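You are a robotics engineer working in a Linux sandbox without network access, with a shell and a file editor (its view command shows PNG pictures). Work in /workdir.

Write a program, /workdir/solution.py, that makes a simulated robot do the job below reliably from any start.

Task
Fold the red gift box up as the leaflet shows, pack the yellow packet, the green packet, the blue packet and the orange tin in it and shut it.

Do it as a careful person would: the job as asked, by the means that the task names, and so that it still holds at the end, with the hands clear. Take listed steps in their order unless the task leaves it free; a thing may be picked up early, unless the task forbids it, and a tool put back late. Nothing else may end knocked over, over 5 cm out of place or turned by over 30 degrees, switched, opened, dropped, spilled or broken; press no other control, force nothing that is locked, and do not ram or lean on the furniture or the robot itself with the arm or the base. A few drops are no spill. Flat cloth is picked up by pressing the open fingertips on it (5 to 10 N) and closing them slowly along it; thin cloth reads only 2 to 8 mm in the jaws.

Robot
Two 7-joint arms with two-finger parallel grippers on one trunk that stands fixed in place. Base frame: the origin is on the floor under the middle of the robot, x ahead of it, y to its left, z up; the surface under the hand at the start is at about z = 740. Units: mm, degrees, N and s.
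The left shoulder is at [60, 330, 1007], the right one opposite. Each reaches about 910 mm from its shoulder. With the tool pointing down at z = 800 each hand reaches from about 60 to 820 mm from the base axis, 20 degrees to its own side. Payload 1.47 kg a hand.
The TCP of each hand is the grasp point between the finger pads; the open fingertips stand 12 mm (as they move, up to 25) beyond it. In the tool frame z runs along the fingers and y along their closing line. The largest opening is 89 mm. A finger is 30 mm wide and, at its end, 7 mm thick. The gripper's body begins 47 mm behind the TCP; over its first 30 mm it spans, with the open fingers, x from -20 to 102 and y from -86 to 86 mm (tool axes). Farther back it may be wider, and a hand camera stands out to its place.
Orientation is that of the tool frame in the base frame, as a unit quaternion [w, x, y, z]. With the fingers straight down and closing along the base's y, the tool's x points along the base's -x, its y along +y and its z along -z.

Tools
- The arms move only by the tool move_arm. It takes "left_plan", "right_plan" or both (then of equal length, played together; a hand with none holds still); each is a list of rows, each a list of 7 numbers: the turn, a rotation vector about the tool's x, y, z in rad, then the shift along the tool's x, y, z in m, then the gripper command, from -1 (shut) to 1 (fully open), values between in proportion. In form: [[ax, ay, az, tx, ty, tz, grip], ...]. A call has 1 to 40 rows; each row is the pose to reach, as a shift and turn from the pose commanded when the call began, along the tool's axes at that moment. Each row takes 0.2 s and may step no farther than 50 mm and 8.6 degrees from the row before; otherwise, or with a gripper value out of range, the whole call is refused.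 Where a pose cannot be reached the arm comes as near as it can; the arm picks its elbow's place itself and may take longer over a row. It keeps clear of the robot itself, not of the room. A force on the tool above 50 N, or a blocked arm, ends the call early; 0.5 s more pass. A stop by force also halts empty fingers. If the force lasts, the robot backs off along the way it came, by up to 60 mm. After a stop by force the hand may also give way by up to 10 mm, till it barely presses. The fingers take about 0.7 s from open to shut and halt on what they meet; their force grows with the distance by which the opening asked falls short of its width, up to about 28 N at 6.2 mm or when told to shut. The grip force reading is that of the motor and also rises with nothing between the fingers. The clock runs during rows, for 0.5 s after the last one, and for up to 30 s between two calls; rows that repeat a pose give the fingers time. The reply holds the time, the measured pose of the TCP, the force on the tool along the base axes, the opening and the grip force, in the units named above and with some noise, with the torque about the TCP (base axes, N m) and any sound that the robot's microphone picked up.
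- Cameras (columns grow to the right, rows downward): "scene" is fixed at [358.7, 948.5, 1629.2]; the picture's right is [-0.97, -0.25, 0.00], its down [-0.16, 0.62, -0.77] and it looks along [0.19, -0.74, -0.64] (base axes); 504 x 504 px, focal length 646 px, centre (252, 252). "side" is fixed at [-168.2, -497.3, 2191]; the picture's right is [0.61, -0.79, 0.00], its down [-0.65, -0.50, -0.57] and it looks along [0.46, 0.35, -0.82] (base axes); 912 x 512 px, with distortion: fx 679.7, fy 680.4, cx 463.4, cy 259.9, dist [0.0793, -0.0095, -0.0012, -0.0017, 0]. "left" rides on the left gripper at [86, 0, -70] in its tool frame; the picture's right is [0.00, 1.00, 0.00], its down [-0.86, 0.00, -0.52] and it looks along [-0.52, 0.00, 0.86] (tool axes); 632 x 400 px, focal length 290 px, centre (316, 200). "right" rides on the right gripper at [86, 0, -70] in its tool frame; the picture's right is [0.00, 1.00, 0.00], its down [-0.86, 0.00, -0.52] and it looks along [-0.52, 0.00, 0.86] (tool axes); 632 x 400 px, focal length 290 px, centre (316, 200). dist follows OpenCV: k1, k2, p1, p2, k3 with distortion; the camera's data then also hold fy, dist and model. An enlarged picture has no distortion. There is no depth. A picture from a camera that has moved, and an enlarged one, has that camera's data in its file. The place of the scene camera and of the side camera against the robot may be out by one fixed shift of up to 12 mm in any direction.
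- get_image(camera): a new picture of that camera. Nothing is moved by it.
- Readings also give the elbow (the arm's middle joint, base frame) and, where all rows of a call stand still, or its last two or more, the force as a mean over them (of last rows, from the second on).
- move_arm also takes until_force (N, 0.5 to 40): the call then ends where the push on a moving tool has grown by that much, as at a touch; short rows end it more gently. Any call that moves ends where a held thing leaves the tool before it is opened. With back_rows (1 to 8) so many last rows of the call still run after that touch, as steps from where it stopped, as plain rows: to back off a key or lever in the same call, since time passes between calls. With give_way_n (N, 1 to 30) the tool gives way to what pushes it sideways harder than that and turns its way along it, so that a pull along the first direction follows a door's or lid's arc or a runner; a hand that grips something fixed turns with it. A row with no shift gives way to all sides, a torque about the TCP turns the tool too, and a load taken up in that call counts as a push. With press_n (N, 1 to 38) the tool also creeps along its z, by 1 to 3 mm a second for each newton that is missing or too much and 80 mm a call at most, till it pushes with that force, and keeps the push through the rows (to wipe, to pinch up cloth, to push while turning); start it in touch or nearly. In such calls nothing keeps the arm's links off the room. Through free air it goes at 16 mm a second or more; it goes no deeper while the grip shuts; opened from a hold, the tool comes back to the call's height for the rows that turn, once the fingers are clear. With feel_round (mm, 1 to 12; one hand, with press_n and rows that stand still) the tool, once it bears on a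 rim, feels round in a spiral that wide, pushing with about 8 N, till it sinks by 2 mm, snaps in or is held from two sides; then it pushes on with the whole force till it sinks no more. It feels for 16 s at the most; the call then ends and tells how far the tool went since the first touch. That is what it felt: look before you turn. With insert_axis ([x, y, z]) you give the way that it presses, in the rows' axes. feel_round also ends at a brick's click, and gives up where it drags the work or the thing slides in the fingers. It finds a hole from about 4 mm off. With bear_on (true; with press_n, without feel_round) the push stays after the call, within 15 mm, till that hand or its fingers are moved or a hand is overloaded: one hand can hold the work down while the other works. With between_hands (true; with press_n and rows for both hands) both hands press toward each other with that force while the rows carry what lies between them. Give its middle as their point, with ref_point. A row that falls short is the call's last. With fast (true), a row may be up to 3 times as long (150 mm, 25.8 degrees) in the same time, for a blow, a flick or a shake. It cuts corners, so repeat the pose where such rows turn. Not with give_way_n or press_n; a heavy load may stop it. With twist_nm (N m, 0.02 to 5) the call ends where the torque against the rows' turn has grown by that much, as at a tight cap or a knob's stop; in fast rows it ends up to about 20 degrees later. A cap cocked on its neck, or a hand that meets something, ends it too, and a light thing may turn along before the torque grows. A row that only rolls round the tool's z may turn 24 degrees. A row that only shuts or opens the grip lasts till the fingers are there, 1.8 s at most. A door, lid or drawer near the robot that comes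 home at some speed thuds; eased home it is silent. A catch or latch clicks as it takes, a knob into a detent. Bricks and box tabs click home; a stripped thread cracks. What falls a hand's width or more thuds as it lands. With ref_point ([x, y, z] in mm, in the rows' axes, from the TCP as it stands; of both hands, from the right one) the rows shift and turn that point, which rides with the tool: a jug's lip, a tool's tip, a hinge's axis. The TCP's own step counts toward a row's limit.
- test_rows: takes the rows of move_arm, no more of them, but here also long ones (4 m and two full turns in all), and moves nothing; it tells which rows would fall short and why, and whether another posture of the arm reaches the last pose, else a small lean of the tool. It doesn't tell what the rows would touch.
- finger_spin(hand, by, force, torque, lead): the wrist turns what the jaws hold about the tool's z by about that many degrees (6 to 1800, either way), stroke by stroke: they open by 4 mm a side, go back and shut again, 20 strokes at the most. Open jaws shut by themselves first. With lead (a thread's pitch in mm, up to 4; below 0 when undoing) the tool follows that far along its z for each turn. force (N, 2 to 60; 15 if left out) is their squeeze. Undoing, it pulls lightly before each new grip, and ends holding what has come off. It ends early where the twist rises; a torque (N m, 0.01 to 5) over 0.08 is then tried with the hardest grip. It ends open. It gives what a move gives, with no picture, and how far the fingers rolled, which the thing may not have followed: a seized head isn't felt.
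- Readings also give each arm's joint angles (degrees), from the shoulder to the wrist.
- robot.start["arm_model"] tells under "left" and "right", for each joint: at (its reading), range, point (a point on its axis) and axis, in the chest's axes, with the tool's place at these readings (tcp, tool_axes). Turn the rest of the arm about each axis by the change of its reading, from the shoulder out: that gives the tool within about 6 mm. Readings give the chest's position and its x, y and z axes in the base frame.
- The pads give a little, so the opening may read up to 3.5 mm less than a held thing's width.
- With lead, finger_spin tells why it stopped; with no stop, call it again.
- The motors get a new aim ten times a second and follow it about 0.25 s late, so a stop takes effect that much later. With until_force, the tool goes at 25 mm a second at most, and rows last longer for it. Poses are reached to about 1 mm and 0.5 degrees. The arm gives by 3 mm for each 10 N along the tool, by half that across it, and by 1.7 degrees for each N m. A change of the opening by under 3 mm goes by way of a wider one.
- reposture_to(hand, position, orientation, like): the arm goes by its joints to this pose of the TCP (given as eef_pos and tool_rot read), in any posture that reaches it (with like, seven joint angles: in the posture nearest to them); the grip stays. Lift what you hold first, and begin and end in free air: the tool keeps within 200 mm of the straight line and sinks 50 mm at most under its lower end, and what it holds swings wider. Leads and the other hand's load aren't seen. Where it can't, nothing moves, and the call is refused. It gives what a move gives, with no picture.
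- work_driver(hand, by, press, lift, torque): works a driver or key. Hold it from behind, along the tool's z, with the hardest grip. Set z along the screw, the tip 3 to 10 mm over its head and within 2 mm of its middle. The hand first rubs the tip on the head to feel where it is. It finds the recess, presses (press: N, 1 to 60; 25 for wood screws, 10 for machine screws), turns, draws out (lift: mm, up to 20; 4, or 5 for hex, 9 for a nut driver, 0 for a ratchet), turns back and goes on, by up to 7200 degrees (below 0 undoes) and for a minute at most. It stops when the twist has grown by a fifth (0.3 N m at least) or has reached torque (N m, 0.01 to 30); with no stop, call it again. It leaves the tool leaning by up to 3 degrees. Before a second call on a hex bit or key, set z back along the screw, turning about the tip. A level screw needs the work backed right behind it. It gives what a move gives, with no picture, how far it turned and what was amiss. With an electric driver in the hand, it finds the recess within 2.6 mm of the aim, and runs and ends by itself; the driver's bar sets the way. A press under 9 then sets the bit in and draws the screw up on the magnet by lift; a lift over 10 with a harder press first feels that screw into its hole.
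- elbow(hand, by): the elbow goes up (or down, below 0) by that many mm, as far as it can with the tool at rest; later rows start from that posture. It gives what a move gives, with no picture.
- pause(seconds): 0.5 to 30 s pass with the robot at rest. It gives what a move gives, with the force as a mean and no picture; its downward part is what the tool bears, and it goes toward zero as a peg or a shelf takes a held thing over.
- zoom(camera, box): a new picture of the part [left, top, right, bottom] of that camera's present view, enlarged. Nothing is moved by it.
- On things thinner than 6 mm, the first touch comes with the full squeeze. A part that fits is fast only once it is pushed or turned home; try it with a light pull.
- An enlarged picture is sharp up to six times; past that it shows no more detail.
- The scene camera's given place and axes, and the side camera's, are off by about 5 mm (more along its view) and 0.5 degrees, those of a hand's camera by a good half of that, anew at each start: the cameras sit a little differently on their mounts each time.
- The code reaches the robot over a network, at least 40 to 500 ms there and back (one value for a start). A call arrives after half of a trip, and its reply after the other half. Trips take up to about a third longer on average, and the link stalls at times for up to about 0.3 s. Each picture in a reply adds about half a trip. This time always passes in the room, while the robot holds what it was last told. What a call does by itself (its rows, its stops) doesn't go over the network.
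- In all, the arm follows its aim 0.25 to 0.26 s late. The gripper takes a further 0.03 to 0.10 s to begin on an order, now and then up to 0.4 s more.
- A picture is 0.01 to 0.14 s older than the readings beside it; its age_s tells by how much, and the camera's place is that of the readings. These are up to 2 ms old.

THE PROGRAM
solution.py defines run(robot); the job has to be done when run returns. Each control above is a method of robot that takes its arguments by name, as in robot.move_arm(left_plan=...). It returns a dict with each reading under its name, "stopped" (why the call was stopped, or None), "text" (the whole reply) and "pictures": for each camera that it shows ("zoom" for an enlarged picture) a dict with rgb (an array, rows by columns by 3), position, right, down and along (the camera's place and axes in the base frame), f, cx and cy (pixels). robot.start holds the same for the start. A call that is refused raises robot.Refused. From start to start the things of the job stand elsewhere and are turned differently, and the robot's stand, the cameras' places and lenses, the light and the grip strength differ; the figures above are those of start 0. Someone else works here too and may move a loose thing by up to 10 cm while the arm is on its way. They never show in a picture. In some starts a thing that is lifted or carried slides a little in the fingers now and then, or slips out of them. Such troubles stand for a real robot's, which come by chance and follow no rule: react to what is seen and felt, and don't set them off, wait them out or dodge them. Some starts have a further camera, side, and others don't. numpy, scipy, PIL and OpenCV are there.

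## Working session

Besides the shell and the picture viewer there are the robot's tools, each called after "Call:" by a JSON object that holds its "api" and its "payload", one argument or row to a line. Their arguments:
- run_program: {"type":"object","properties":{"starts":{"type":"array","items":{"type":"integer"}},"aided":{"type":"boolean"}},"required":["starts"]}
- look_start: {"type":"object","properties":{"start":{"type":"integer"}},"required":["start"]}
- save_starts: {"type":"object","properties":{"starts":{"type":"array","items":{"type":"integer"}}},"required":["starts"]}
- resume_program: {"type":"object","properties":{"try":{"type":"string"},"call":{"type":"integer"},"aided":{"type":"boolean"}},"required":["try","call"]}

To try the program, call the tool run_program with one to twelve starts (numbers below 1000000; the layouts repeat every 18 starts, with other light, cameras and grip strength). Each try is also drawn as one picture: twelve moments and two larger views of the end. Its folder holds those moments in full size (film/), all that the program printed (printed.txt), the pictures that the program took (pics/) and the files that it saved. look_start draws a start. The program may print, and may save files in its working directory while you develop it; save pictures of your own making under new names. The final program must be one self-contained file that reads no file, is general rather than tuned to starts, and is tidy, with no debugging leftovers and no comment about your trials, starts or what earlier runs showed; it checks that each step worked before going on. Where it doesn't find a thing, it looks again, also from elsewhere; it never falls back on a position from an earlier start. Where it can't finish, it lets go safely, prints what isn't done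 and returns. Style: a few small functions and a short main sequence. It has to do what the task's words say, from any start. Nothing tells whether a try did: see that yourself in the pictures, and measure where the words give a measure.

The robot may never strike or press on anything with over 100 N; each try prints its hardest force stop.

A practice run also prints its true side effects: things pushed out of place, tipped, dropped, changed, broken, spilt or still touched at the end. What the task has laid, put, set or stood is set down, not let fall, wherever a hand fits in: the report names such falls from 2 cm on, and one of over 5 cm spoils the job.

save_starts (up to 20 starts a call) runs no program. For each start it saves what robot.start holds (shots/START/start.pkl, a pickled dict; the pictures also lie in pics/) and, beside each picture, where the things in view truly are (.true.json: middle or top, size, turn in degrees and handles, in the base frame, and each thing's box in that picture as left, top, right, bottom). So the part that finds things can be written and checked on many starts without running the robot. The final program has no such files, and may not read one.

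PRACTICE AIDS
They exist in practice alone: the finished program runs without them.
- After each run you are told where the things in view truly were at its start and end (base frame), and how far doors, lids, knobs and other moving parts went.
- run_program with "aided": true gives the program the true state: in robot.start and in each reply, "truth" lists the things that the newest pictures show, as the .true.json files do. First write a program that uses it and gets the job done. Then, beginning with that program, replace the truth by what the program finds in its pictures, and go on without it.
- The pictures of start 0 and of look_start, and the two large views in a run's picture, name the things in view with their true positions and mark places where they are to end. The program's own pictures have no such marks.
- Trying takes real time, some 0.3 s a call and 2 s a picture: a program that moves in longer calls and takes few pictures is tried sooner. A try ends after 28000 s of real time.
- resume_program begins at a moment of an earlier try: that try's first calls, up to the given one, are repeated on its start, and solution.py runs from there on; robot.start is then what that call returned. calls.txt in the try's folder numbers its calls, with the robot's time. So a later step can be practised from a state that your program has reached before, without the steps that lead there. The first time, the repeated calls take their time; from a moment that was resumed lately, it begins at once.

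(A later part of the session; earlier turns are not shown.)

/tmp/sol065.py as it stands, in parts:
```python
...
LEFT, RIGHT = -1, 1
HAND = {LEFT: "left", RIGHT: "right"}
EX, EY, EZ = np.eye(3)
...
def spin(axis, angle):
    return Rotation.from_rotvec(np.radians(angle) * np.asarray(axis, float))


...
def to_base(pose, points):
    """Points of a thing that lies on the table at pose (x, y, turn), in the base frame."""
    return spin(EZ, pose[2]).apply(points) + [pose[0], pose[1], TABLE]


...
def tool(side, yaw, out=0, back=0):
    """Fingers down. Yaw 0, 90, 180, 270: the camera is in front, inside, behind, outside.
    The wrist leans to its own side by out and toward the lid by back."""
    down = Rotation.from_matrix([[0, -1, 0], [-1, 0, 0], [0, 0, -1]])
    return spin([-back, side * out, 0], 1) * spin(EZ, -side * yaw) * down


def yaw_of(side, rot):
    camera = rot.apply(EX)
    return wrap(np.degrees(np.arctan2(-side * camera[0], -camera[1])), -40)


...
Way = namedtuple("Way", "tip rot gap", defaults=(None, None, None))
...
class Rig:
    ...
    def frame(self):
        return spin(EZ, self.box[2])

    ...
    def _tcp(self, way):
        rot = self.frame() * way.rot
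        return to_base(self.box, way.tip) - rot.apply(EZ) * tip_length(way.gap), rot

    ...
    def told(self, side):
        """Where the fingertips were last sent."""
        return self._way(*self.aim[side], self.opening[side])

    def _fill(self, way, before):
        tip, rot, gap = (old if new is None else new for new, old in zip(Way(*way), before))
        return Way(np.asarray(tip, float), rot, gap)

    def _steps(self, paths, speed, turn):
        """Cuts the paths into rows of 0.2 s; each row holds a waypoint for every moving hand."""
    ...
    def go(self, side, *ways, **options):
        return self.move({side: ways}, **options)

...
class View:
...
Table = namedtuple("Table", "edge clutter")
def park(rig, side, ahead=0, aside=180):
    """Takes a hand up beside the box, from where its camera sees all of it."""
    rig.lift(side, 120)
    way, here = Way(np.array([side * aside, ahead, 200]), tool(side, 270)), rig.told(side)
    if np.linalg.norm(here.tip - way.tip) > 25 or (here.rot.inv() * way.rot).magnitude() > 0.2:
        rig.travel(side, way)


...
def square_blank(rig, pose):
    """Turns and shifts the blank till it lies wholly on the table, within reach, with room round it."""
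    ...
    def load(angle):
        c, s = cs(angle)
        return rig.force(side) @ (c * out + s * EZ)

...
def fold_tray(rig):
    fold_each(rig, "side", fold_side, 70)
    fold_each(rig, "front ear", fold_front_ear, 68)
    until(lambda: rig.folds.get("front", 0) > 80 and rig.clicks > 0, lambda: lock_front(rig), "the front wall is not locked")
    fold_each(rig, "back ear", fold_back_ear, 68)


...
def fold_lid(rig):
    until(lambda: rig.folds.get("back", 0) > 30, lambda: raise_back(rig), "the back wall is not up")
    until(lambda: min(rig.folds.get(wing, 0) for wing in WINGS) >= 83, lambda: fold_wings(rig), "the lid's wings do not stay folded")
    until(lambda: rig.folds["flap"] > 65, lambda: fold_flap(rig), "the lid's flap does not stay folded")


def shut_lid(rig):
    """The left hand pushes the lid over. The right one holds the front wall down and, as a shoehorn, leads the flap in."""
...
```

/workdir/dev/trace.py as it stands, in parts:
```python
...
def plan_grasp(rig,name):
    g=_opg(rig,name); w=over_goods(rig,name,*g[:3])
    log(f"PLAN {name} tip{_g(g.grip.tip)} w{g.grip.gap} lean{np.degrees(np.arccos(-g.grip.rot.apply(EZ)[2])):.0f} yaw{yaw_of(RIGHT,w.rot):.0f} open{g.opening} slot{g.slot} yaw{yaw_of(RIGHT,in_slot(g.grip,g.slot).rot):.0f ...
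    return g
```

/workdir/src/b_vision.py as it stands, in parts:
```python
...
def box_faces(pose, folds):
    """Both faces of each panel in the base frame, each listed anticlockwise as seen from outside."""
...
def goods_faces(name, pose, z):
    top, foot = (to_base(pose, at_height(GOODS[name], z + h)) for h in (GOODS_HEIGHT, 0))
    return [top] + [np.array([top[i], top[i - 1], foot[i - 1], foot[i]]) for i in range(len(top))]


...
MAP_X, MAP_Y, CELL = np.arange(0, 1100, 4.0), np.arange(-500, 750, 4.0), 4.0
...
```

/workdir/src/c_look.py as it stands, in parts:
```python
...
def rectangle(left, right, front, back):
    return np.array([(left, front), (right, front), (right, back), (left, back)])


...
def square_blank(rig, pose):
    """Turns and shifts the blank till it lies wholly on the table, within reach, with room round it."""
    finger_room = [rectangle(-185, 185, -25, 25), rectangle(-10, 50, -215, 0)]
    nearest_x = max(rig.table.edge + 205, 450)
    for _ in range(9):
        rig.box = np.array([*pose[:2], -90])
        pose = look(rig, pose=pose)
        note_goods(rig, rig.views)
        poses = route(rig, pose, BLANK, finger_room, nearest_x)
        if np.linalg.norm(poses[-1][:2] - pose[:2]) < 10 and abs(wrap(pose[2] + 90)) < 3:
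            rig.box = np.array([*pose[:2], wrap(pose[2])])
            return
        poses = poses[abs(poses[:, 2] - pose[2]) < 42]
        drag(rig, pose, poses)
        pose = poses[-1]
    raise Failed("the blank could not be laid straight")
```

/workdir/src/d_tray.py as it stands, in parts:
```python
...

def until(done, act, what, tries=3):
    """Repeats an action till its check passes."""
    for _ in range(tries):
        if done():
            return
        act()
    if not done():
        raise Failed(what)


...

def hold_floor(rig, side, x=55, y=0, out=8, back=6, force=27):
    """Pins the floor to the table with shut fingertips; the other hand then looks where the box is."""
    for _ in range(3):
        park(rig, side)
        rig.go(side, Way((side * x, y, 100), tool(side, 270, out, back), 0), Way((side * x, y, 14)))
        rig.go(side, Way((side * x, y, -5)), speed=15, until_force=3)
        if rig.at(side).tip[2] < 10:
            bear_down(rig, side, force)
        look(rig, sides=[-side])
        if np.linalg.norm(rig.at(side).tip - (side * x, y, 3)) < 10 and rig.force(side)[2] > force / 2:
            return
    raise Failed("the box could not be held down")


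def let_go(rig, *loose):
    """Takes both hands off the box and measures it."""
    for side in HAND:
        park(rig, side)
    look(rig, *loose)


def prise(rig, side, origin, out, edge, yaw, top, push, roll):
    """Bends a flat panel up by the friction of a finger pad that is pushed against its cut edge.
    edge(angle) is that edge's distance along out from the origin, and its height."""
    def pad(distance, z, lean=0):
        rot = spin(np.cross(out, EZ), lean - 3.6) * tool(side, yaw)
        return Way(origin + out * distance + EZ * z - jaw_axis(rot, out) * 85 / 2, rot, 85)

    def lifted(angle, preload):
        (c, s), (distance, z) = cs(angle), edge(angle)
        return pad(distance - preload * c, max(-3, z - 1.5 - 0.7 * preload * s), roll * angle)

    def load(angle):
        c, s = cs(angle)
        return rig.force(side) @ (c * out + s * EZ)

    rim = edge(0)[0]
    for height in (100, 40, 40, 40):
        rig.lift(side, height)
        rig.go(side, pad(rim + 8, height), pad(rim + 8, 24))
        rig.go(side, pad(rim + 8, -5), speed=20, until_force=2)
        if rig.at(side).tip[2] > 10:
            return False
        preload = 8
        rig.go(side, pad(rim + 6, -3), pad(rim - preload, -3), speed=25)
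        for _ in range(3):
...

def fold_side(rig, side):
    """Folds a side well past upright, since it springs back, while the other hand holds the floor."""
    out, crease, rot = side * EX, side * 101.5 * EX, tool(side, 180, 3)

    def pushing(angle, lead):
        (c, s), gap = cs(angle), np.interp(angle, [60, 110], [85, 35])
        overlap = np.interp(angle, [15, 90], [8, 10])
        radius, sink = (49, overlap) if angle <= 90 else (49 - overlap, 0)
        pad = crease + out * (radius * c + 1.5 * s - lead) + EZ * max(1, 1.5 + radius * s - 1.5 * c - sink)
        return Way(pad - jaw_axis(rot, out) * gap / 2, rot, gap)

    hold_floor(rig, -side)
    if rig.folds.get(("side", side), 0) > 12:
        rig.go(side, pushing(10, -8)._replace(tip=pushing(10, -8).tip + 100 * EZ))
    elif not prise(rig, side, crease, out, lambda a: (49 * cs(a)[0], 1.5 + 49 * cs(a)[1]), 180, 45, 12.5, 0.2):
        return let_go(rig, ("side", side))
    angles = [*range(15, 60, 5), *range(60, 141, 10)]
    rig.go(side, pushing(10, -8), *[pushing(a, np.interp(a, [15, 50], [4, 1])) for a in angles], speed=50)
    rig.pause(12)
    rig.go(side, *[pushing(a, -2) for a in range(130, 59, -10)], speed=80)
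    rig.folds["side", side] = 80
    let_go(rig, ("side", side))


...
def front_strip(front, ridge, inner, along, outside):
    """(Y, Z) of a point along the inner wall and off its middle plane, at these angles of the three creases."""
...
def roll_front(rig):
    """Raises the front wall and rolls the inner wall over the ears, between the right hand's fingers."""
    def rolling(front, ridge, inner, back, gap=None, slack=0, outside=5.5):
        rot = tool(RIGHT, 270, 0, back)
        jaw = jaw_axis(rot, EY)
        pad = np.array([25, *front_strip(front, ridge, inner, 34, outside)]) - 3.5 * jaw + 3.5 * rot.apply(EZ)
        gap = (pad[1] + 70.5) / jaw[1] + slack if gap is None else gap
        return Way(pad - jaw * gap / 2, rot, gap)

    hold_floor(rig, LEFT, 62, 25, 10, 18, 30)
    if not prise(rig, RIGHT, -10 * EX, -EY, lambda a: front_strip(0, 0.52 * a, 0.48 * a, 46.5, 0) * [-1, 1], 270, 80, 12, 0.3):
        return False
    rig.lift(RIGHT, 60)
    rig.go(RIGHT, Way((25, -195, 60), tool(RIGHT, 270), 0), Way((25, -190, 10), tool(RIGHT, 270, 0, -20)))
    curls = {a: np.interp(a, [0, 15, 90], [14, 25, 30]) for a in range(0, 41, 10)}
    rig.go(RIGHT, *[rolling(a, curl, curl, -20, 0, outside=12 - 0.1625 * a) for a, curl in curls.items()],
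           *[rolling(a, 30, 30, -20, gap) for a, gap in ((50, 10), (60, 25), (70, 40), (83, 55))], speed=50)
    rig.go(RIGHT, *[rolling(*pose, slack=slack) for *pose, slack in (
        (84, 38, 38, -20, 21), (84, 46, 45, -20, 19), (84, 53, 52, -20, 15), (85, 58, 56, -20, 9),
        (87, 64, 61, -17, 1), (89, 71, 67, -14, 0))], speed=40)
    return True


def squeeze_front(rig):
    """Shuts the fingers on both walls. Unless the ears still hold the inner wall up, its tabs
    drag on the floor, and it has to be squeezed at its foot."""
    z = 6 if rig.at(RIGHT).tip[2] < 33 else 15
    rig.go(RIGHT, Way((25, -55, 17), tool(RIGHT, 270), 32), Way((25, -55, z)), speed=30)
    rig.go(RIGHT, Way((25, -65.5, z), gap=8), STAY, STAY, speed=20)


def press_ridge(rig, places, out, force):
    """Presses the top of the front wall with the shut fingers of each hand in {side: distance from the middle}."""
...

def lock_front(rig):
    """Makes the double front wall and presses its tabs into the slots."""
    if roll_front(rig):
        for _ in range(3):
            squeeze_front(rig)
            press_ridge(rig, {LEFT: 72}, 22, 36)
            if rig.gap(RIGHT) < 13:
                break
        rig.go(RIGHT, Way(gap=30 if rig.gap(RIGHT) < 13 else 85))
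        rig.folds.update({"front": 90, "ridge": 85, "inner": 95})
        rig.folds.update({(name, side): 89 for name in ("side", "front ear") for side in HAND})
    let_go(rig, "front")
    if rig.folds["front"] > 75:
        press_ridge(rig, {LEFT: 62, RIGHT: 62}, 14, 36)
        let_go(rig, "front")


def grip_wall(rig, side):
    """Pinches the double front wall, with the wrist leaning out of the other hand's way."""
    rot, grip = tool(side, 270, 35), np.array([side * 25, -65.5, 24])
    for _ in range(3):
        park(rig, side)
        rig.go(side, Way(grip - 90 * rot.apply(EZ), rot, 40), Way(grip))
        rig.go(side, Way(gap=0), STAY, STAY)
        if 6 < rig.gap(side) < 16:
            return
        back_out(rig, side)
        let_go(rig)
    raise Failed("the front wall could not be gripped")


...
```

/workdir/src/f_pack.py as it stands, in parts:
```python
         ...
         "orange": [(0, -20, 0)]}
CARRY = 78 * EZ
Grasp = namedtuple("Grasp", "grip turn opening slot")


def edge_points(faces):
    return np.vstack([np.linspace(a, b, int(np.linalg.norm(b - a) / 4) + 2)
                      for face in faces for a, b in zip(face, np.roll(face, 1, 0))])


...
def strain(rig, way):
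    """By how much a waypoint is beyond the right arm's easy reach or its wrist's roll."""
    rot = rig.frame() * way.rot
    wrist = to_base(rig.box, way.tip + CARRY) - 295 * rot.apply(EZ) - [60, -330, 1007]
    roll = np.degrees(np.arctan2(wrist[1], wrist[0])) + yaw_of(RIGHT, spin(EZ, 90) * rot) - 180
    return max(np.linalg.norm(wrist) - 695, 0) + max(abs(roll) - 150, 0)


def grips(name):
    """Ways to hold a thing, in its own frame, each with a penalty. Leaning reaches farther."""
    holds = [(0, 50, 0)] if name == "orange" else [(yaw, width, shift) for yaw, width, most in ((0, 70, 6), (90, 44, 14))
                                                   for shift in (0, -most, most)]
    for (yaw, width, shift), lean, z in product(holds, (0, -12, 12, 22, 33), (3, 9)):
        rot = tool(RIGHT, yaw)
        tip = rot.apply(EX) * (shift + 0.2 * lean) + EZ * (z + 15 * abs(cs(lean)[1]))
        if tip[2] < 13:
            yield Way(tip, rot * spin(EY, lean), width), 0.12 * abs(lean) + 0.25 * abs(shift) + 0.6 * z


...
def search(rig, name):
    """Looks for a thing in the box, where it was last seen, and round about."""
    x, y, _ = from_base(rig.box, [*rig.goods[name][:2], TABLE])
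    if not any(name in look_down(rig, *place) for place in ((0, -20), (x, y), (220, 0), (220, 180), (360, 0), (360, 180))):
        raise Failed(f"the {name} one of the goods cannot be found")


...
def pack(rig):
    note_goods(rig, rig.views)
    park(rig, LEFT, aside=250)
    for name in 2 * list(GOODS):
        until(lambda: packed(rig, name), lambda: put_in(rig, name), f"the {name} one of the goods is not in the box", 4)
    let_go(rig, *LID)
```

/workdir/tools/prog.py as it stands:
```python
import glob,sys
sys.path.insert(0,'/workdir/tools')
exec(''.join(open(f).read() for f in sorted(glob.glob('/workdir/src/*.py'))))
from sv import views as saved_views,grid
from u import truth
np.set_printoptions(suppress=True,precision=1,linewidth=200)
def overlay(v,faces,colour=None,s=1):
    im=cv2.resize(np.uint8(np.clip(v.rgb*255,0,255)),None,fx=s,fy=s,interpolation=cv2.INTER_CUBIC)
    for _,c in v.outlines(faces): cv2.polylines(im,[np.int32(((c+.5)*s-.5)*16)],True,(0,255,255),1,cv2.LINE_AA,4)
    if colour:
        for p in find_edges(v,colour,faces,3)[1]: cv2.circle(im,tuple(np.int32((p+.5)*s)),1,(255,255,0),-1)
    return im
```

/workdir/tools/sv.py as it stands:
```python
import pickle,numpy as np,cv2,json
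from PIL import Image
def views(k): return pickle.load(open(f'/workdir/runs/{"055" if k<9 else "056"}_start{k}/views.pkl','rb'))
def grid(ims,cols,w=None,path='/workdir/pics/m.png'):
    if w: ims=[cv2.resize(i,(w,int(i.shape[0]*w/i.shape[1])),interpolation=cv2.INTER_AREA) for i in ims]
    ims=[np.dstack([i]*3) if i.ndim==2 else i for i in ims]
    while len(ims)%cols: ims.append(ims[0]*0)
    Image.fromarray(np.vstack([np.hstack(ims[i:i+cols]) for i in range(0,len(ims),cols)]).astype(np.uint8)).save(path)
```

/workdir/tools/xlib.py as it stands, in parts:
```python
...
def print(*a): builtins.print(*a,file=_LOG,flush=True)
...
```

```bash
cd /workdir/tools && cat > reach.py <<'E'
# kinematic dry run of all layouts: greatest wrist distance per function (limit ~712)
from prog import *
import prog,pickle,sys
L=pickle.load(open('/workdir/exp/layouts.pkl','rb')); G=prog.__dict__
def who():
    f=sys._getframe(2); n=[]
    while f:
        if f.f_code.co_name not in('move','go','travel','lift','<lambda>','until','park','back_out','bear_down','note'): n.append(f.f_code.co_name)
        f=f.f_back
    return n[0]+('<'+n[1] if n[0] in('prise','hold_floor','pinch_lid','look','grip_wall') else '')
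class Dry(Rig):
    def __init__(s,k):
        pose,goods,table=L[k]; s.pose=pose.copy(); s.goods=dict(goods); s.table=Table(*table); s.box=np.array([*pose[:2],-90]); s.folds={}; s.views=[]; s.clicks=1; s.rec={}
        s.opening={h:89 for h in HAND}; s.aim={h:s._tcp(Way(np.array([h*180,0,200.]),tool(h,270),89)) for h in HAND}; s.reading={}
    def note(s,h,way):
        p,r=s._tcp(way); s.aim[h]=p,r; s.opening[h]=way.gap
        d=np.linalg.norm(to_base(s.box,way.tip)-295*r.apply(EZ)-[60,-330*h,1007]); k=HAND[h][0].upper()+':'+who(); s.rec[k]=max(s.rec.get(k,0),d)
    def move(s,paths,**k):
        for row in s._steps(paths,500,100):
            for h,w in row.items(): s.note(h,w)
    def travel(s,h,way): s.note(h,s._fill(way,s.told(h)))
    def pause(s,t): pass
    def at(s,h): return s.told(h)
    def view(s,h): return None
    def gap(s,h): return 3 if sys._getframe(1).f_code.co_name=='pinch_lid' else 10
    def force(s,h):
        f=sys._getframe(1)
        if f.f_code.co_name=='load': return 12*f.f_locals['c']*f.f_back.f_locals['out']+12*f.f_locals['s']*EZ
        return np.array([0,0,{'jammed':0}.get(f.f_code.co_name,30)])
def look(rig,*loose,sides=(LEFT,RIGHT),pose=None,aside=180):
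    for h in sides: park(rig,h,0,aside)
    return rig.box if pose is None else pose
G.update(look=look,note_goods=lambda *a:[],fit_box=lambda v,b,f,l:np.r_[b,46,15,92,92])
for k in map(int,sys.argv[1:] or range(18)):
    rig=Dry(k); square_blank(rig,rig.pose); a=rig.box.copy(); fold_tray(rig); rig.folds['flap']=0; fold_lid(rig); shut_lid(rig)
    print(k,a,rig.box,' '.join(f'{n}={d:.0f}' for n,d in rig.rec.items() if d>695),flush=True)
E
python reach.py
```

```text
0 [520. 144. -90.] [420. 116. -90.] L:drag=703
1 [580. 220. -90.] [456. 212. -90.] R:hold_floor<fold_side=724 R:let_go=728 R:prise<fold_side=716 R:fold_side=710 R:hold_floor<fold_front_ear=724 R:prise<roll_front=774 R:squeeze_front=703 R:lock_front=695
2 [472.  96. -90.] [420.  92. -90.] 
3 [524. 104. -90.] [420. 104. -90.] L:drag=704
4 [572. 216. -90.] [456. 216. -90.] R:hold_floor<fold_side=716 R:let_go=719 R:prise<fold_side=707 R:fold_side=702 R:hold_floor<fold_front_ear=716 R:prise<roll_front=765 R:pinch_lid<fold_wings=696
5 [524.  92. -90.] [420. 100. -90.] 
6 [524. 244. -90.] [420. 228. -90.] R:hold_floor<fold_side=699 R:let_go=703 R:hold_floor<fold_front_ear=699 R:prise<roll_front=755
7 [472. 152. -90.] [420. 128. -90.] 
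8 [448. 144. -90.] [420. 116. -90.] 
9 [472. 104. -90.] [420. 104. -90.] 
10 [472. 136. -90.] [420. 132. -90.] 
11 [473.8 165.7 -90.8] [420. 132. -90.] 
12 [524. 288. -90.] [420. 240. -90.] L:drag=712 R:hold_floor<fold_side=730 R:let_go=733 R:prise<fold_side=727 R:fold_side=721 R:hold_floor<fold_front_ear=730 R:sweep_ear=696 R:prise<roll_front=789 R:roll_front=705 R:squeeze_front=722 R:lock_front=715
13 [480.  88. -90.] [420.  92. -90.] 
14 [472. 100. -90.] [420.  92. -90.] 
15 [448. 140. -90.] [420. 116. -90.] 
16 [472. 212. -90.] [420. 160. -90.] R:prise<roll_front=698
17 [516. 152. -90.] [420. 116. -90.] 
```

```bash
cd /workdir/tools && cat > _a.py <<'E'
from prog import *
import pickle
L=pickle.load(open('/workdir/exp/layouts.pkl','rb')); ims=[]
for k,b,c in ((1,(580,220),(456,212)),(4,(572,216),(456,216)),(6,(524,244),(420,228)),(12,(524,288),(420,240))):
    pose,goods,(edge,cl)=L[k]; im=np.dstack([255-cl*150]*3).astype(np.uint8); im=cv2.resize(im,None,fx=2,fy=2,interpolation=0)
    P=lambda f:np.int32((f[:,1::-1]-[MAP_Y[0],MAP_X[0]])/2)
    for f in box_faces([*b,-90],{}): cv2.polylines(im,[P(f)],True,(255,0,0))
    cv2.polylines(im,[P(box_faces([*c,-90],{})[0])],True,(0,0,255))
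    for n,p in goods.items(): cv2.fillPoly(im,[P(goods_faces(n,p,0)[0])],(0,160,0))
    im[int(edge/2)]=0; im=im[100:500,100:560][::-1,::-1]; ims.append(np.ascontiguousarray(im)); print(k,{n:p[:2].round().tolist() for n,p in goods.items()})
grid(ims,2)
E
python _a.py
```

```text
1 {'yellow': [441.0, 3.0], 'green': [527.0, 11.0], 'blue': [668.0, -27.0], 'orange': [800.0, 18.0]}
4 {'yellow': [458.0, -14.0], 'green': [567.0, -32.0], 'blue': [657.0, -54.0], 'orange': [756.0, 27.0]}
6 {'yellow': [383.0, -19.0], 'green': [509.0, 7.0], 'blue': [634.0, 34.0], 'orange': [736.0, 31.0]}
12 {'yellow': [379.0, 16.0], 'green': [480.0, -47.0], 'blue': [540.0, 67.0], 'orange': [619.0, -42.0]}
```

View /workdir/pics/m.png

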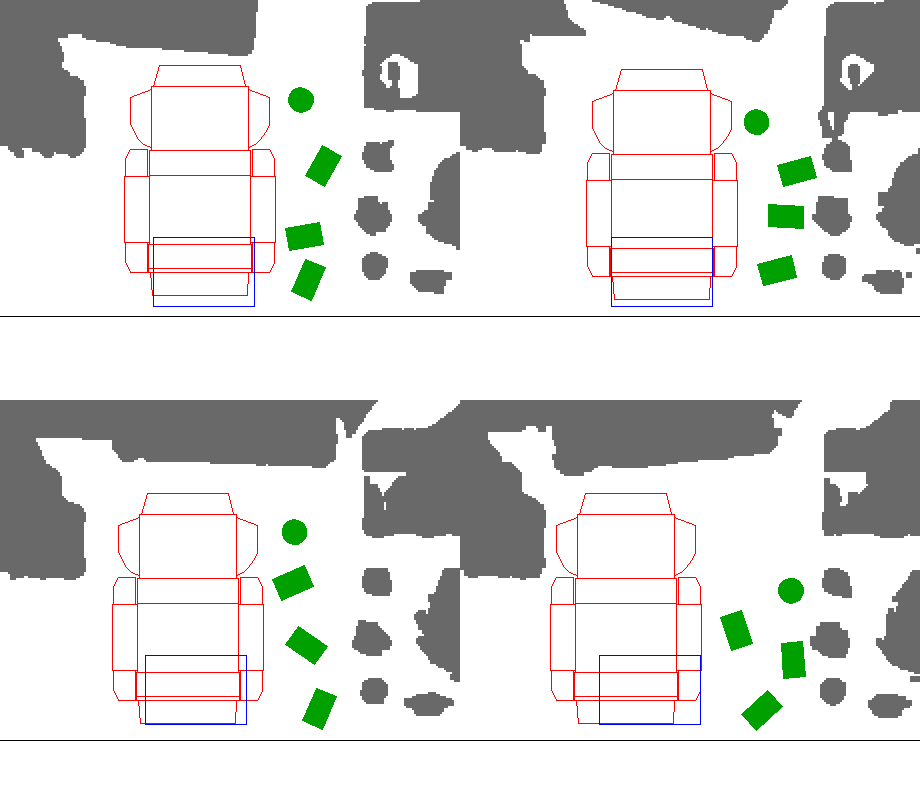

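```bash
cd /workdir && for r in 062_start4 065_start0 065_start7; do echo == $r; grep -E "roll_front|squeeze_front|press_ridge|lock_front" runs/$r/log.txt | grep -v -E "hold_floor|park" | sed -e 's/ box (.*//' -e 's/l(-6[0-9] 2[0-9] [0-9])F([^)]*)g0//' | cut -c1-140; done
```

```text
== 062_start4
  #121 t268 prise:682<roll_front  r(14 -138 28)F(0 0 1)g85 
  #122 t271 prise:683<roll_front  r(15 -138 3)F(0 -0 0)g85 
  #123 t272 prise:687<roll_front  r(13 -126 2)F(2 -8 6)g88 
  #124 t273 prise:691<roll_front  r(13 -126 2)F(3 -11 6)g88 
  #125 t275 prise:692<roll_front  r(14 -124 10)F(3 -11 0)g86 FW=3 WT=4 IW=4
  #126 t278 prise:695<roll_front  r(14 -95 33)F(-1 -5 6)g86 FW=-0 WT=25 IW=44
  #127 t280 prise:697<roll_front  r(15 -139 11)F(-1 -1 1)g84 WT=7 IW=17
  #128 t282 roll_front:771<lock_front  r(16 -140 57)F(-1 0 -0)g84 
  #129 t284 roll_front:772<lock_front  r(25 -192 8)F(0 -0 0)g0 
  #130 t289 roll_front:774<lock_front  r(26 -78 69)F(0 -1 3)g56 FW=84 WT=18 LFE=88 IW=32 RFE=88
  #131 t291 roll_front:776<lock_front  r(25 -49 47)F(8 -5 28)g38 FW=91 WT=14 LFE=95 IW=84 RFE=94
  #132 t293 roll_front:779<lock_front  r(25 -54 43)F(9 1 35)g24 WT=19 LFE=91 IW=104 LS=82 RFE=91 RS=82
  #133 t294 roll_front:780<lock_front  r(24 -56 40)F(7 -1 32)g23 FW=89 WT=23 LFE=90 IW=109 RFE=90
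  #134 t295 press_ridge:787<lock_front l(-61 16 90)F(-0 -0 -0)g0 r(25 -57 37)F(8 -2 29)g20 WT=28 IW=113 LS=85 RS=85
  #135 t297 press_ridge:788<lock_front l(-72 -65 67)F(-1 1 -0)g0 r(25 -58 34)F(8 -1 27)g18 WT=36 IW=117
  #136 t298 press_ridge:789<lock_front l(-72 -63 62)F(1 2 1)g0 WT=46 IW=122 LS=87 RS=87
  #137 t300 press_ridge:791<lock_front l(-72 -61 60)F(1 -5 15)g0 r(24 -59 30)F(-0 2 -3)g11 WT=50
  #138 t301 press_ridge:791<lock_front l(-72 -61 59)F(1 -3 24)g0 r(24 -60 30)F(0 1 -4)g10 WT=55
  #139 t302 press_ridge:791<lock_front l(-72 -60 58)F(0 -7 37)g0 r(24 -60 30)F(-1 2 -5)g10 WT=69 IW=110
  #140 t304 press_ridge:791<lock_front l(-72 -62 57)F(0 1 31)g0 r(24 -60 30)F(-0 0 -5)g9 WT=77 IW=103
  #141 t306 press_ridge:792<lock_front l(-70 -73 83)F(0 1 0)g0 WT=72 IW=107
  #142 t308 lock_front:799<fold_tray r(24 -60 31)F(0 1 -0)g30 
LOOK #148 t313 let_go:661<lock_front at (560 214 -89) q=0.94 err (-1.3 2.0 -0.2) front wall=91/90 | FW=90 WT=72 LFE=90 IW=107 LS=88 RFE=90 R
  #149 t317 press_ridge:788<lock_front l(-62 -65 66)F(0 0 0)g0 
  #150 t319 press_ridge:789<lock_front l(-62 -65 57)F(-0 -0 1)g0 
  #151 t321 press_ridge:788<lock_front r(61 -65 67)F(0 -0 -0)g0 
  #152 t322 press_ridge:789<lock_front r(62 -64 57)F(-0 -1 1)g0 
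!! #153 press_ridge:791<lock_front heard: click, click
  #153 t324 press_ridge:791<lock_front l(-62 -63 56)F(-1 -6 15)g0 r(62 -63 56)F(3 -0 9)g0 WT=80 IW=99
  #154 t325 press_ridge:791<lock_front l(-62 -63 55)F(2 -0 22)g0 r(61 -63 55)F(6 -7 23)g0 WT=88 IW=91
  #155 t327 press_ridge:791<lock_front l(-62 -63 54)F(1 -11 42)g0 r(61 -63 55)F(0 -1 28)g0 WT=92 IW=88
  #156 t328 press_ridge:791<lock_front l(-62 -64 55)F(1 5 27)g0 r(61 -63 55)F(4 -4 38)g0 WT=94 IW=86
  #157 t330 press_ridge:792<lock_front l(-61 -77 80)F(1 -0 -0)g0 r(68 -70 68)F(-0 -0 0)g0 
LOOK #163 t335 let_go:661<lock_front at (551 211 -85) q=0.97 err (-1.1 0.7 0.5) front wall=89/89 | FW=89 WT=93 LFE=90 IW=86 LS=90 RFE=90 RS=
== 065_start0
  #113 t248 prise:691<roll_front  r(-11 -137 29)F(0 0 0)g84 
  #114 t251 prise:692<roll_front  r(-10 -137 3)F(1 -0 0)g84 
  #115 t252 prise:696<roll_front  r(-11 -129 2)F(2 -9 6)g87 
  #116 t253 prise:700<roll_front  r(-11 -128 2)F(4 -12 8)g87 
  #117 t255 prise:701<roll_front  r(-10 -126 11)F(3 -13 2)g87 IW=5 WT=5 FW=2
  #118 t258 prise:704<roll_front  r(-10 -93 35)F(3 -7 10)g87 IW=20 WT=53 FW=-0
  #119 t261 prise:706<roll_front  r(-8 -136 8)F(-0 -0 -0)g84 IW=5 WT=20
  #120 t263 roll_front:780<lock_front  r(-8 -136 59)F(-0 0 0)g84 
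  #121 t266 roll_front:781<lock_front  r(26 -190 12)F(-0 -1 1)g0 
  #122 t270 roll_front:783<lock_front  r(25 -75 69)F(1 -0 3)g55 RFE=87 LFE=87 IW=14 WT=45 FW=81
  #123 t273 roll_front:785<lock_front  r(25 -52 28)F(1 -2 7)g34 RFE=91 LFE=91 RS=90 IW=28 WT=98 FW=90 LS=90
!! #124 squeeze_front:795<lock_front stopped in row 3 (right hand): the held thing left the tool; the commanded pose is now the measured one
  #125 t276 squeeze_front:795<lock_front  r(27 -54 9)F(2 -0 5)g33 RFE=90 LFE=90 IW=54
  #126 t278 squeeze_front:796<lock_front  r(27 -61 8)F(0 6 2)g18 IW=92 WT=77 FW=89 LS=89
  #127 t279 press_ridge:802<lock_front l(-61 15 73)F(0 -0 0)g0 r(25 -65 8)F(-0 1 4)g16 RS=88 IW=98 WT=74
  #128 t281 press_ridge:803<lock_front l(-76 -66 65)F(1 1 0)g0 r(25 -66 8)F(-0 -0 3)g9 IW=109 WT=72
  #129 t282 press_ridge:804<lock_front l(-72 -64 59)F(0 0 -0)g0 
  #130 t284 press_ridge:806<lock_front l(-73 -63 58)F(-0 -9 23)g0 r(25 -66 7)F(-1 3 -1)g10 IW=106 WT=75 FW=90
  #131 t285 press_ridge:806<lock_front l(-73 -63 58)F(1 1 19)g0 
!! #132 press_ridge:806<lock_front heard: click, click
  #132 t286 press_ridge:806<lock_front l(-73 -62 57)F(-3 -8 40)g0 r(25 -66 7)F(-1 2 -2)g10 IW=100 WT=80
  #133 t288 press_ridge:806<lock_front l(-73 -63 57)F(4 2 33)g0 r(25 -66 7)F(-1 1 -3)g10 
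  #134 t289 press_ridge:807<lock_front l(-73 -76 83)F(-0 -0 -1)g0 
  #135 t291 lock_front:818<fold_tray r(24 -67 8)F(0 -0 0)g29 IW=98
LOOK #141 t297 let_go:670<lock_front at (520 144 -90) q=0.99 err (-0.2 -0.2 -0.0) front wall=89/90 | RFE=90 LFE=90 RS=89 IW=98 WT=81 FW=90 L
  #142 t300 press_ridge:803<lock_front l(-60 -64 63)F(1 -1 1)g0 
  #143 t302 press_ridge:804<lock_front l(-60 -64 56)F(0 -0 1)g0 
  #144 t304 press_ridge:803<lock_front r(61 -66 66)F(-0 -1 -0)g0 
  #145 t305 press_ridge:804<lock_front r(61 -64 56)F(-0 0 1)g0 
  #146 t307 press_ridge:806<lock_front l(-60 -62 55)F(-0 -5 16)g0 r(61 -63 55)F(3 -2 12)g0 IW=92 WT=88
  #147 t308 press_ridge:806<lock_front l(-61 -62 55)F(-0 -3 26)g0 r(61 -63 55)F(3 -4 21)g0 IW=86 WT=93
  #148 t310 press_ridge:806<lock_front l(-61 -62 54)F(-3 -8 38)g0 r(61 -63 54)F(5 -3 35)g0 
  #149 t311 press_ridge:806<lock_front l(-61 -63 54)F(1 5 30)g0 r(61 -64 55)F(-1 -2 36)g0 IW=85 WT=95
  #150 t313 press_ridge:807<lock_front l(-63 -75 79)F(0 0 -0)g0 r(69 -71 72)F(0 1 -0)g0 
LOOK #156 t317 let_go:670<lock_front at (513 135 -89) q=1.00 err (-0.8 -0.8 -0.2) front wall=89/89 | RFE=90 LFE=90 RS=90 IW=84 WT=95 FW=89 L
== 065_start7
  #113 t267 prise:691<roll_front  r(-10 -138 27)F(-1 -0 -0)g85 
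  #114 t269 prise:692<roll_front  r(-10 -137 3)F(-0 -0 0)g85 
  #115 t271 prise:696<roll_front  r(-13 -128 2)F(1 -7 6)g88 
  #116 t272 prise:700<roll_front  r(-13 -127 2)F(3 -12 8)g89 
  #117 t274 prise:701<roll_front  r(-11 -125 11)F(1 -12 1)g88 WT=4 FW=3 IW=4
  #118 t278 prise:704<roll_front  r(-11 -94 33)F(4 -8 9)g89 WT=41 FW=-0 IW=31
  #119 t281 prise:706<roll_front  r(-9 -134 12)F(-0 -0 1)g85 WT=16 IW=10
  #120 t283 roll_front:780<lock_front  r(-10 -136 59)F(-1 -0 -0)g85 
  #121 t285 roll_front:781<lock_front  r(23 -189 9)F(-1 0 0)g0 
  #122 t290 roll_front:783<lock_front  r(25 -74 68)F(0 -1 3)g55 LFE=89 WT=33 FW=86 IW=21 RFE=89
  #123 t292 roll_front:785<lock_front  r(25 -51 40)F(11 -7 29)g37 LFE=92 WT=24 FW=91 IW=91 RS=82 LS=82 RFE=92
  #124 t294 squeeze_front:795<lock_front  r(24 -49 29)F(5 -1 21)g47 LFE=89 WT=27 FW=89 IW=103 RS=83 LS=83 RFE=89
  #125 t296 squeeze_front:796<lock_front  r(24 -56 29)F(3 2 21)g31 WT=38 IW=110 RS=85 LS=85
  #126 t298 press_ridge:802<lock_front l(-62 19 90)F(0 0 -0)g0 r(24 -61 24)F(4 -3 16)g17 WT=49 IW=115 RS=87 LS=87
  #127 t300 press_ridge:803<lock_front l(-73 -66 68)F(0 0 1)g0 r(23 -64 18)F(1 -3 8)g11 WT=54 FW=90 IW=122
  #128 t301 press_ridge:804<lock_front l(-72 -66 61)F(0 1 0)g0 WT=56
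  #129 t303 press_ridge:806<lock_front l(-73 -63 59)F(1 -6 21)g0 WT=63 IW=117
  #130 t305 press_ridge:806<lock_front l(-73 -63 59)F(-0 -2 23)g0 WT=66 IW=113
!! #131 press_ridge:806<lock_front heard: click, click
  #131 t306 press_ridge:806<lock_front l(-72 -62 58)F(2 -4 35)g0 WT=80 IW=100 RS=89 LS=89
  #132 t307 press_ridge:806<lock_front l(-72 -63 57)F(-1 -0 33)g0 
  #133 t309 press_ridge:807<lock_front l(-71 -73 85)F(0 -0 -1)g0 
  #134 t310 lock_front:818<fold_tray r(23 -64 19)F(-1 0 0)g30 WT=78
LOOK #140 t316 let_go:670<lock_front at (469 153 -91) q=0.99 err (0.1 -0.1 0.6) front wall=89/90 | LFE=90 WT=78 FW=90 IW=101 RS=89 LS=89 RFE
  #141 t321 press_ridge:803<lock_front l(-62 -66 65)F(0 0 1)g0 
  #142 t323 press_ridge:804<lock_front l(-63 -64 57)F(-0 0 2)g0 
  #143 t326 press_ridge:803<lock_front r(62 -66 66)F(0 0 -0)g0 
  #144 t327 press_ridge:804<lock_front r(62 -65 56)F(-1 -0 2)g0 
  #145 t329 press_ridge:806<lock_front l(-63 -63 55)F(-2 -6 18)g0 r(62 -64 56)F(5 -3 11)g0 WT=81 IW=98
  #146 t330 press_ridge:806<lock_front l(-63 -62 55)F(2 -2 21)g0 r(62 -63 55)F(4 -3 23)g0 WT=89 IW=90
  #147 t332 press_ridge:806<lock_front l(-63 -62 54)F(2 -8 41)g0 r(62 -63 55)F(5 -5 34)g0 WT=94 IW=87
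  #148 t333 press_ridge:806<lock_front l(-63 -63 54)F(-3 4 28)g0 r(62 -65 55)F(-2 -2 34)g0 
  #149 t335 press_ridge:807<lock_front l(-62 -74 81)F(0 -0 -0)g0 r(71 -71 73)F(-1 0 -0)g0 
LOOK #155 t341 let_go:670<lock_front at (462 147 -89) q=1.00 err (-0.6 -0.3 -0.4) front wall=89/89 | LFE=90 WT=93 FW=89 IW=86 RS=90 LS=90 RF
```

```bash
cd /workdir/tools && cat > _a.py <<'E'
from prog import *
import pickle
s=pickle.load(open('/workdir/shots/0/start.pkl','rb')); m=s['arm_model']['right']
print({k:(v if k!='joints' else None) for k,v in m.items()} if isinstance(m,dict) else m)
J=m['joints']; 
for j in J: print(j)
P=np.array([j['point'] for j in J]); A=np.array([j['axis'] for j in J]); print(np.linalg.norm(np.diff(P,axis=0),axis=1))
for k in range(18):
    s=pickle.load(open(f'/workdir/shots/{k}/start.pkl','rb')); print(s['chest position'],s['arm_model']['right']['joints'][1]['point'],end=' | ') if k%3==0 else 0
E
python _a.py
```

```text
{'at': [83.37, -17.41, -50.98, 119.48, -14.13, 72.2, -141.9], 'range': [[-175.0, 175.0], [-116.0, 118.0], [-175.0, 175.0], [-3.0, 181.0], [-175.0, 175.0], [-95.0, 178.0], [-175.0, 175.0]], 'point': [[60.0, -330.0, 0.0], [60.0, -330.0, 0.0], [49.9, -417.1, 279.6], [94.0, -390.5, 289.5], [380.4, -189.9, 256.3], [380.4, -189.9, 256.3], [440.2, -143.0, 159.3]], 'axis': [[0.0, 0.0, 1.0], [-0.9933, 0.1154, 0.0], [-0.0345, -0.2972, 0.9542], [-0.5399, 0.809, 0.2325], [0.7491, 0.5877, -0.3056], [-0.6173, 0.7868, 0.0], [0.0, 0.0, -1.0]], 'slides': [False, False, False, False, False, False, False], 'tcp': [440.2, -143.0, 9.6], 'tool_axes': [[-1.0, -0.0004, 0.0], [-0.0004, 1.0, 0.0], [0.0, 0.0, -1.0]]}Traceback (most recent call last):
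  File "/workdir/tools/_a.py", line 5, in <module>
    J=m['joints'];
      ~^^^^^^^^^^
KeyError: 'joints'
```

```bash
cd /workdir/tools && python - <<'E'
s=open('reach.py').read()
s=s.replace("d=np.linalg.norm(to_base(s.box,way.tip)-295*r.apply(EZ)-[60,-330*h,1007]);","v=r.inv().apply(p-[60,-330*h,1007]); d=np.hypot(np.hypot(v[0],v[1])-76,v[2]-246.7);").replace("d>695","d>630").replace("~712","649")
open('reach.py','w').write(s)
E
python reach.py 0 1 3 4 6 12 16 17
```

```text
0 [520. 144. -90.] [420. 116. -90.] 
1 [580. 220. -90.] [456. 212. -90.] R:hold_floor<fold_side=646 R:let_go=649 R:prise<fold_side=636 R:fold_side=634 R:hold_floor<fold_front_ear=646 R:prise<roll_front=691
3 [524. 104. -90.] [420. 104. -90.] 
4 [572. 216. -90.] [456. 216. -90.] R:hold_floor<fold_side=637 R:let_go=640 R:hold_floor<fold_front_ear=637 R:prise<roll_front=683
6 [524. 244. -90.] [420. 228. -90.] R:prise<roll_front=672
12 [524. 288. -90.] [420. 240. -90.] L:drag=633 R:hold_floor<fold_side=651 R:let_go=655 R:prise<fold_side=647 R:fold_side=644 R:hold_floor<fold_front_ear=651 R:prise<roll_front=707 R:squeeze_front=645 R:lock_front=639
16 [472. 212. -90.] [420. 160. -90.] 
17 [516. 152. -90.] [420. 116. -90.] 
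```

```bash
cd /workdir && python - <<'E'
def sub(p,old,new):
    s=open(p).read(); assert s.count(old)==1,(p,old,s.count(old)); open(p,'w').write(s.replace(old,new))
d='src/d_tray.py'
sub(d,'def until(done, act, what, tries=3):','def until(done, act, what, tries=4):')
sub(d,'def hold_floor(rig, side, x=55, y=0, out=8, back=6, force=27):','def hold_floor(rig, side, x=55, y=-15, out=12, back=4, force=27):')
s=open(d).read(); a=s.index('    rim = edge(0)[0]\n'); b=s.index('def fold_side')
s=s[:a]+'''    rim, preload = edge(0)[0], 8
    rig.go(side, pad(rim + 8, 100), pad(rim + 8, 24))
    rig.go(side, pad(rim + 8, -5), speed=20, until_force=2)
    if rig.at(side).tip[2] > 10:
        return False
    rig.go(side, pad(rim + 6, -3), pad(rim - preload, -3), speed=25)
    for _ in range(3):
        if abs(load(0) - push) > 2:
            preload += np.clip((push - load(0)) / 1.1, -3, 5)
            rig.go(side, pad(rim - preload, -3), speed=25)
    rig.go(side, *[lifted(angle, preload) for angle in range(4, 21, 4)], speed=25)
    if load(14) > 3:
        preload += np.clip((push - 1 - load(14)) / 1.1, -2, 4)
        rig.go(side, *[lifted(angle, preload) for angle in range(20, top + 1, 5)], speed=25)
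    if load(top) < 2:
        return False
    rig.go(side, *[lifted(angle, 0) for angle in range(top - 5, 14, -10)], pad(rim + 8, edge(15)[1] - 5), speed=60)
    return True


'''+s[b:]
open(d,'w').write(s)
sub(d,'def prise(rig, side, origin, out, edge, yaw, top, push, roll):','def prise(rig, side, origin, out, edge, yaw, top, push=12):')
sub(d,'-3, z - 1.5 - 0.7 * preload * s), roll * angle)','-3, z - 1.5 - 0.7 * preload * s), 0.16 * angle)')
sub(d,'180, 45, 12.5, 0.2):','180, 45):')
sub(d,'out, crease, rot = side * EX, side * 101.5 * EX, tool','out, crease, rot = side * EX, np.array([side * 101.5, -15, 0]), tool')
sub(d,'''    hold_floor(rig, LEFT, 62, 25, 10, 18, 30)
    if not prise(rig, RIGHT, -10 * EX, -EY, lambda a: front_strip(0, 0.52 * a, 0.48 * a, 46.5, 0) * [-1, 1], 270, 80, 12, 0.3):
        return False
''','')
sub(d,'''speed=40)
    return True


def squeeze''','''speed=40)


def squeeze''')
s=open(d).read(); a=s.index('def lock_front'); b=s.index('def grip_wall')
s=s[:a]+'''def double_front(rig):
    """Rolls the front strip up into a double wall."""
    def edge(angle):
        return front_strip(0, 0.52 * angle, 0.48 * angle, 46.5, 0) * [-1, 1]

    hold_floor(rig, LEFT, 62, 25, 10, 18, 30)
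    if rig.folds.get("inner", 0) < 18 and not prise(rig, RIGHT, 10 * EX, -EY, edge, 270, 80):
        return let_go(rig, "inner")
    roll_front(rig)
    for _ in range(3):
        squeeze_front(rig)
        press_ridge(rig, {LEFT: 72}, 22, 36)
        if rig.gap(RIGHT) < 13:
            break
    rig.go(RIGHT, Way(gap=30 if rig.gap(RIGHT) < 13 else 85))
    rig.folds.update({"front": 90, "ridge": 85, "inner": 95})
    rig.folds.update({(name, side): 89 for name in ("side", "front ear") for side in HAND})
    let_go(rig, "front")


def lock_front(rig):
    """Presses the double wall's tabs into their slots."""
    until(lambda: rig.folds.get("front", 0) > 75, lambda: double_front(rig), "the front wall does not stay up")
    press_ridge(rig, {LEFT: 62, RIGHT: 62}, 14, 36)
    let_go(rig, "front")


'''+s[b:]
open(d,'w').write(s)
sub('src/c_look.py','rectangle(-185, 185, -25, 25), rectangle(-10, 50, -215, 0)','rectangle(-180, 180, -40, 10), rectangle(-10, 50, -215, 0)')
f='src/f_pack.py'
sub(f,'''    """By how much a waypoint is beyond the right arm's easy reach or its wrist's roll."""
    rot = rig.frame() * way.rot
    wrist = to_base(rig.box, way.tip + CARRY) - 295 * rot.apply(EZ) - [60, -330, 1007]
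    roll = np.degrees(np.arctan2(wrist[1], wrist[0])) + yaw_of(RIGHT, spin(EZ, 90) * rot) - 180
    return max(np.linalg.norm(wrist) - 695, 0) + max(abs(roll) - 150, 0)
''','''    """By how much a waypoint, or the way down to it, is beyond the right arm's easy reach or its wrist's roll."""
    rot = rig.frame() * way.rot
    wrists = to_base(rig.box, [way.tip, way.tip + CARRY]) - 265 * rot.apply(EZ) - RIGHT_SHOULDER
    x, y, z = rot.inv().apply(wrists).T
    roll = np.degrees(np.arctan2(wrists[0, 1], wrists[0, 0])) + yaw_of(RIGHT, spin(EZ, 90) * rot) - 180
    return max(np.hypot(np.hypot(x, y) - 76, z).max() - 625, 0) + max(abs(roll) - 150, 0)
''')
sub(f,'CARRY = 78 * EZ\n','CARRY = 72 * EZ\nRIGHT_SHOULDER = np.array([60, -330, 1007])\n')
sub(f,'''    holds = [(0, 50, 0)] if name == "orange" else [(yaw, width, shift) for yaw, width, most in ((0, 70, 6), (90, 44, 14))
                                                   for shift in (0, -most, most)]
    for (yaw, width, shift), lean, z in product(holds, (0, -12, 12, 22, 33), (3, 9)):''','''    spans = [(yaw, width, shift) for yaw, width, most in ((0, 70, 6), (90, 44, 14)) for shift in (0, -most, most)]
    for (yaw, width, shift), lean, z in product([(0, 50, 0)] if name == "orange" else spans, (0, -12, 12, 22, 33), (3, 9)):''')
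sub(f,'f"the {name} one of the goods cannot be found"','f"the {title(name)} cannot be found"')
sub(f,'f"the {name} one of the goods is not in the box", 4)','f"the {title(name)} is not in the box")')
sub(f,'def edge_points(faces):','''def title(name):
    return name + (" tin" if name == "orange" else " packet")


def edge_points(faces):''')
sub('dev/trace.py','np.arccos(-g.grip.rot.apply(EZ)[2])','np.arcsin(g.grip.rot.apply(EX)[2])')
E
cd tools; sed -i 's/G.update(look=look,/G.update(let_go=lambda rig,*l:look(rig),look=look,/' reach.py; python reach.py 1 4 6 12; python plantest.py
```

```text
1 [572. 240. -90.] [456. 212. -90.] R:fold_side=631 R:prise<double_front=654 R:squeeze_front=636 R:look<double_front=641
4 [572. 216. -90.] [456. 216. -90.] R:prise<double_front=635
6 [524. 240. -90.] [420. 228. -90.] 
12 [524. 280. -90.] [420. 240. -90.] L:drag=633 R:prise<double_front=656 R:squeeze_front=638 R:double_front=632 R:look<double_front=644
0 110 w44 l0 z3 o18 c17/20 s0/0 | w70 l0 z9 o18 c12/4 s0/0 | w70 l0 z3 o18 c30/3 s0/0 | w50 l0 z9 o18 c97/3 s0/0 2.5s
1 204 w44 l0 z3 o18 c15/20 s0/0 | w70 l-12 z6 o18 c10/3 s0/0 | w70 l0 z3 o18 c16/3 s0/0 | w50 l33 z11 o18 c80/0 s0/0 2.6s
2 110 w44 l0 z3 o18 c38/20 s0/0 | w70 l0 z3 o18 c39/3 s0/0 | w70 l0 z3 o18 c70/3 s0/0 | w50 l0 z9 o18 c17/3 s0/0 2.8s
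3 110 w44 l0 z3 o18 c56/20 s0/0 | w70 l0 z3 o18 c50/3 s0/0 | w70 l0 z3 o18 c12/3 s0/0 | w50 l22 z9 o18 c99/1 s0/0 2.7s
4 213 w44 l0 z3 o18 c28/20 s0/0 | w70 l-12 z6 o18 c31/3 s0/0 | w70 l0 z3 o18 c63/3 s0/0 | w50 l22 z9 o18 c52/1 s0/0 2.4s
5 110 w44 l0 z3 o18 c70/20 s0/0 | w70 l0 z3 o18 c90/3 s0/0 | w44 l12 z12 o18 c32/0 s0/0 | w50 l-12 z12 o18 c99/2 s0/0 2.2s
6 221 w44 l0 z3 o18 c44/20 s0/0 | w70 l-12 z6 o18 c14/3 s0/0 | w70 l12 z12 o18 c3/4 s0/0 | w50 l22 z9 o18 c40/1 s0/0 2.5s
7 134 w44 l0 z3 o18 c15/20 s0/0 | w70 l0 z3 o18 c38/3 s0/0 | w70 l0 z3 o18 c42/3 s0/0 | w50 l0 z9 o18 c67/3 s0/0 2.6s
8 115 w44 l0 z3 o18 c34/20 s0/0 | w70 l0 z9 o18 c11/4 s0/0 | w70 l0 z3 o18 c37/3 s0/0 | w50 l0 z9 o18 c84/3 s0/0 2.6s
9 110 w44 l0 z3 o18 c38/20 s0/0 | w70 l0 z3 o18 c35/3 s0/0 | w70 l0 z3 o18 c31/3 s0/0 | w50 l0 z9 o18 c89/3 s0/0 2.6s
10 110 w44 l0 z3 o18 c8/20 s0/0 | w70 l0 z3 o18 c21/3 s0/0 | w70 l0 z3 o18 c19/3 s0/0 | w50 l22 z9 o18 c62/1 s0/0 2.6s
11 148 w70 l0 z3 o18 c20/7 s0/0 | w70 l0 z3 o18 c33/3 s0/0 | w44 l12 z12 o18 c52/0 s0/0 | w50 l0 z9 o18 c78/2 s0/0 2.6s
12 252 w70 l-12 z6 o18 c14/9 s0/0 | w70 l12 z6 o18 c39/3 s0/4 | w70 l0 z3 o18 c15/3 s0/0 | w50 l0 z9 o18 c88/3 s0/0 2.4s
13 146 w44 l0 z3 o18 c37/20 s0/0 | w70 l0 z3 o18 c63/3 s0/0 | w70 l0 z3 o18 c70/3 s0/0 | w50 l0 z9 o18 c99/3 s0/0 2.6s
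14 110 w44 l0 z3 o18 c28/20 s0/0 | w70 l0 z3 o18 c34/3 s0/0 | w70 l0 z3 o18 c99/3 s0/0 | w50 l0 z9 o18 c35/3 s0/0 2.6s
15 116 w44 l0 z3 o18 c28/20 s0/0 | w70 l0 z3 o18 c15/3 s0/0 | w70 l0 z3 o18 c26/3 s0/0 | w50 l0 z9 o18 c43/3 s0/0 2.7s
16 174 w44 l0 z3 o18 c28/20 s0/0 | w70 l-12 z12 o18 c4/4 s0/0 | w70 l0 z3 o18 c34/3 s0/0 | w50 l0 z9 o18 c90/3 s0/0 2.6s
17 162 w44 l0 z3 o18 c44/20 s0/0 | w70 l0 z3 o18 c70/3 s0/0 | w70 l22 z9 o18 c13/1 s0/0 | w50 l0 z9 o18 c92/3 s0/0 2.6s
```

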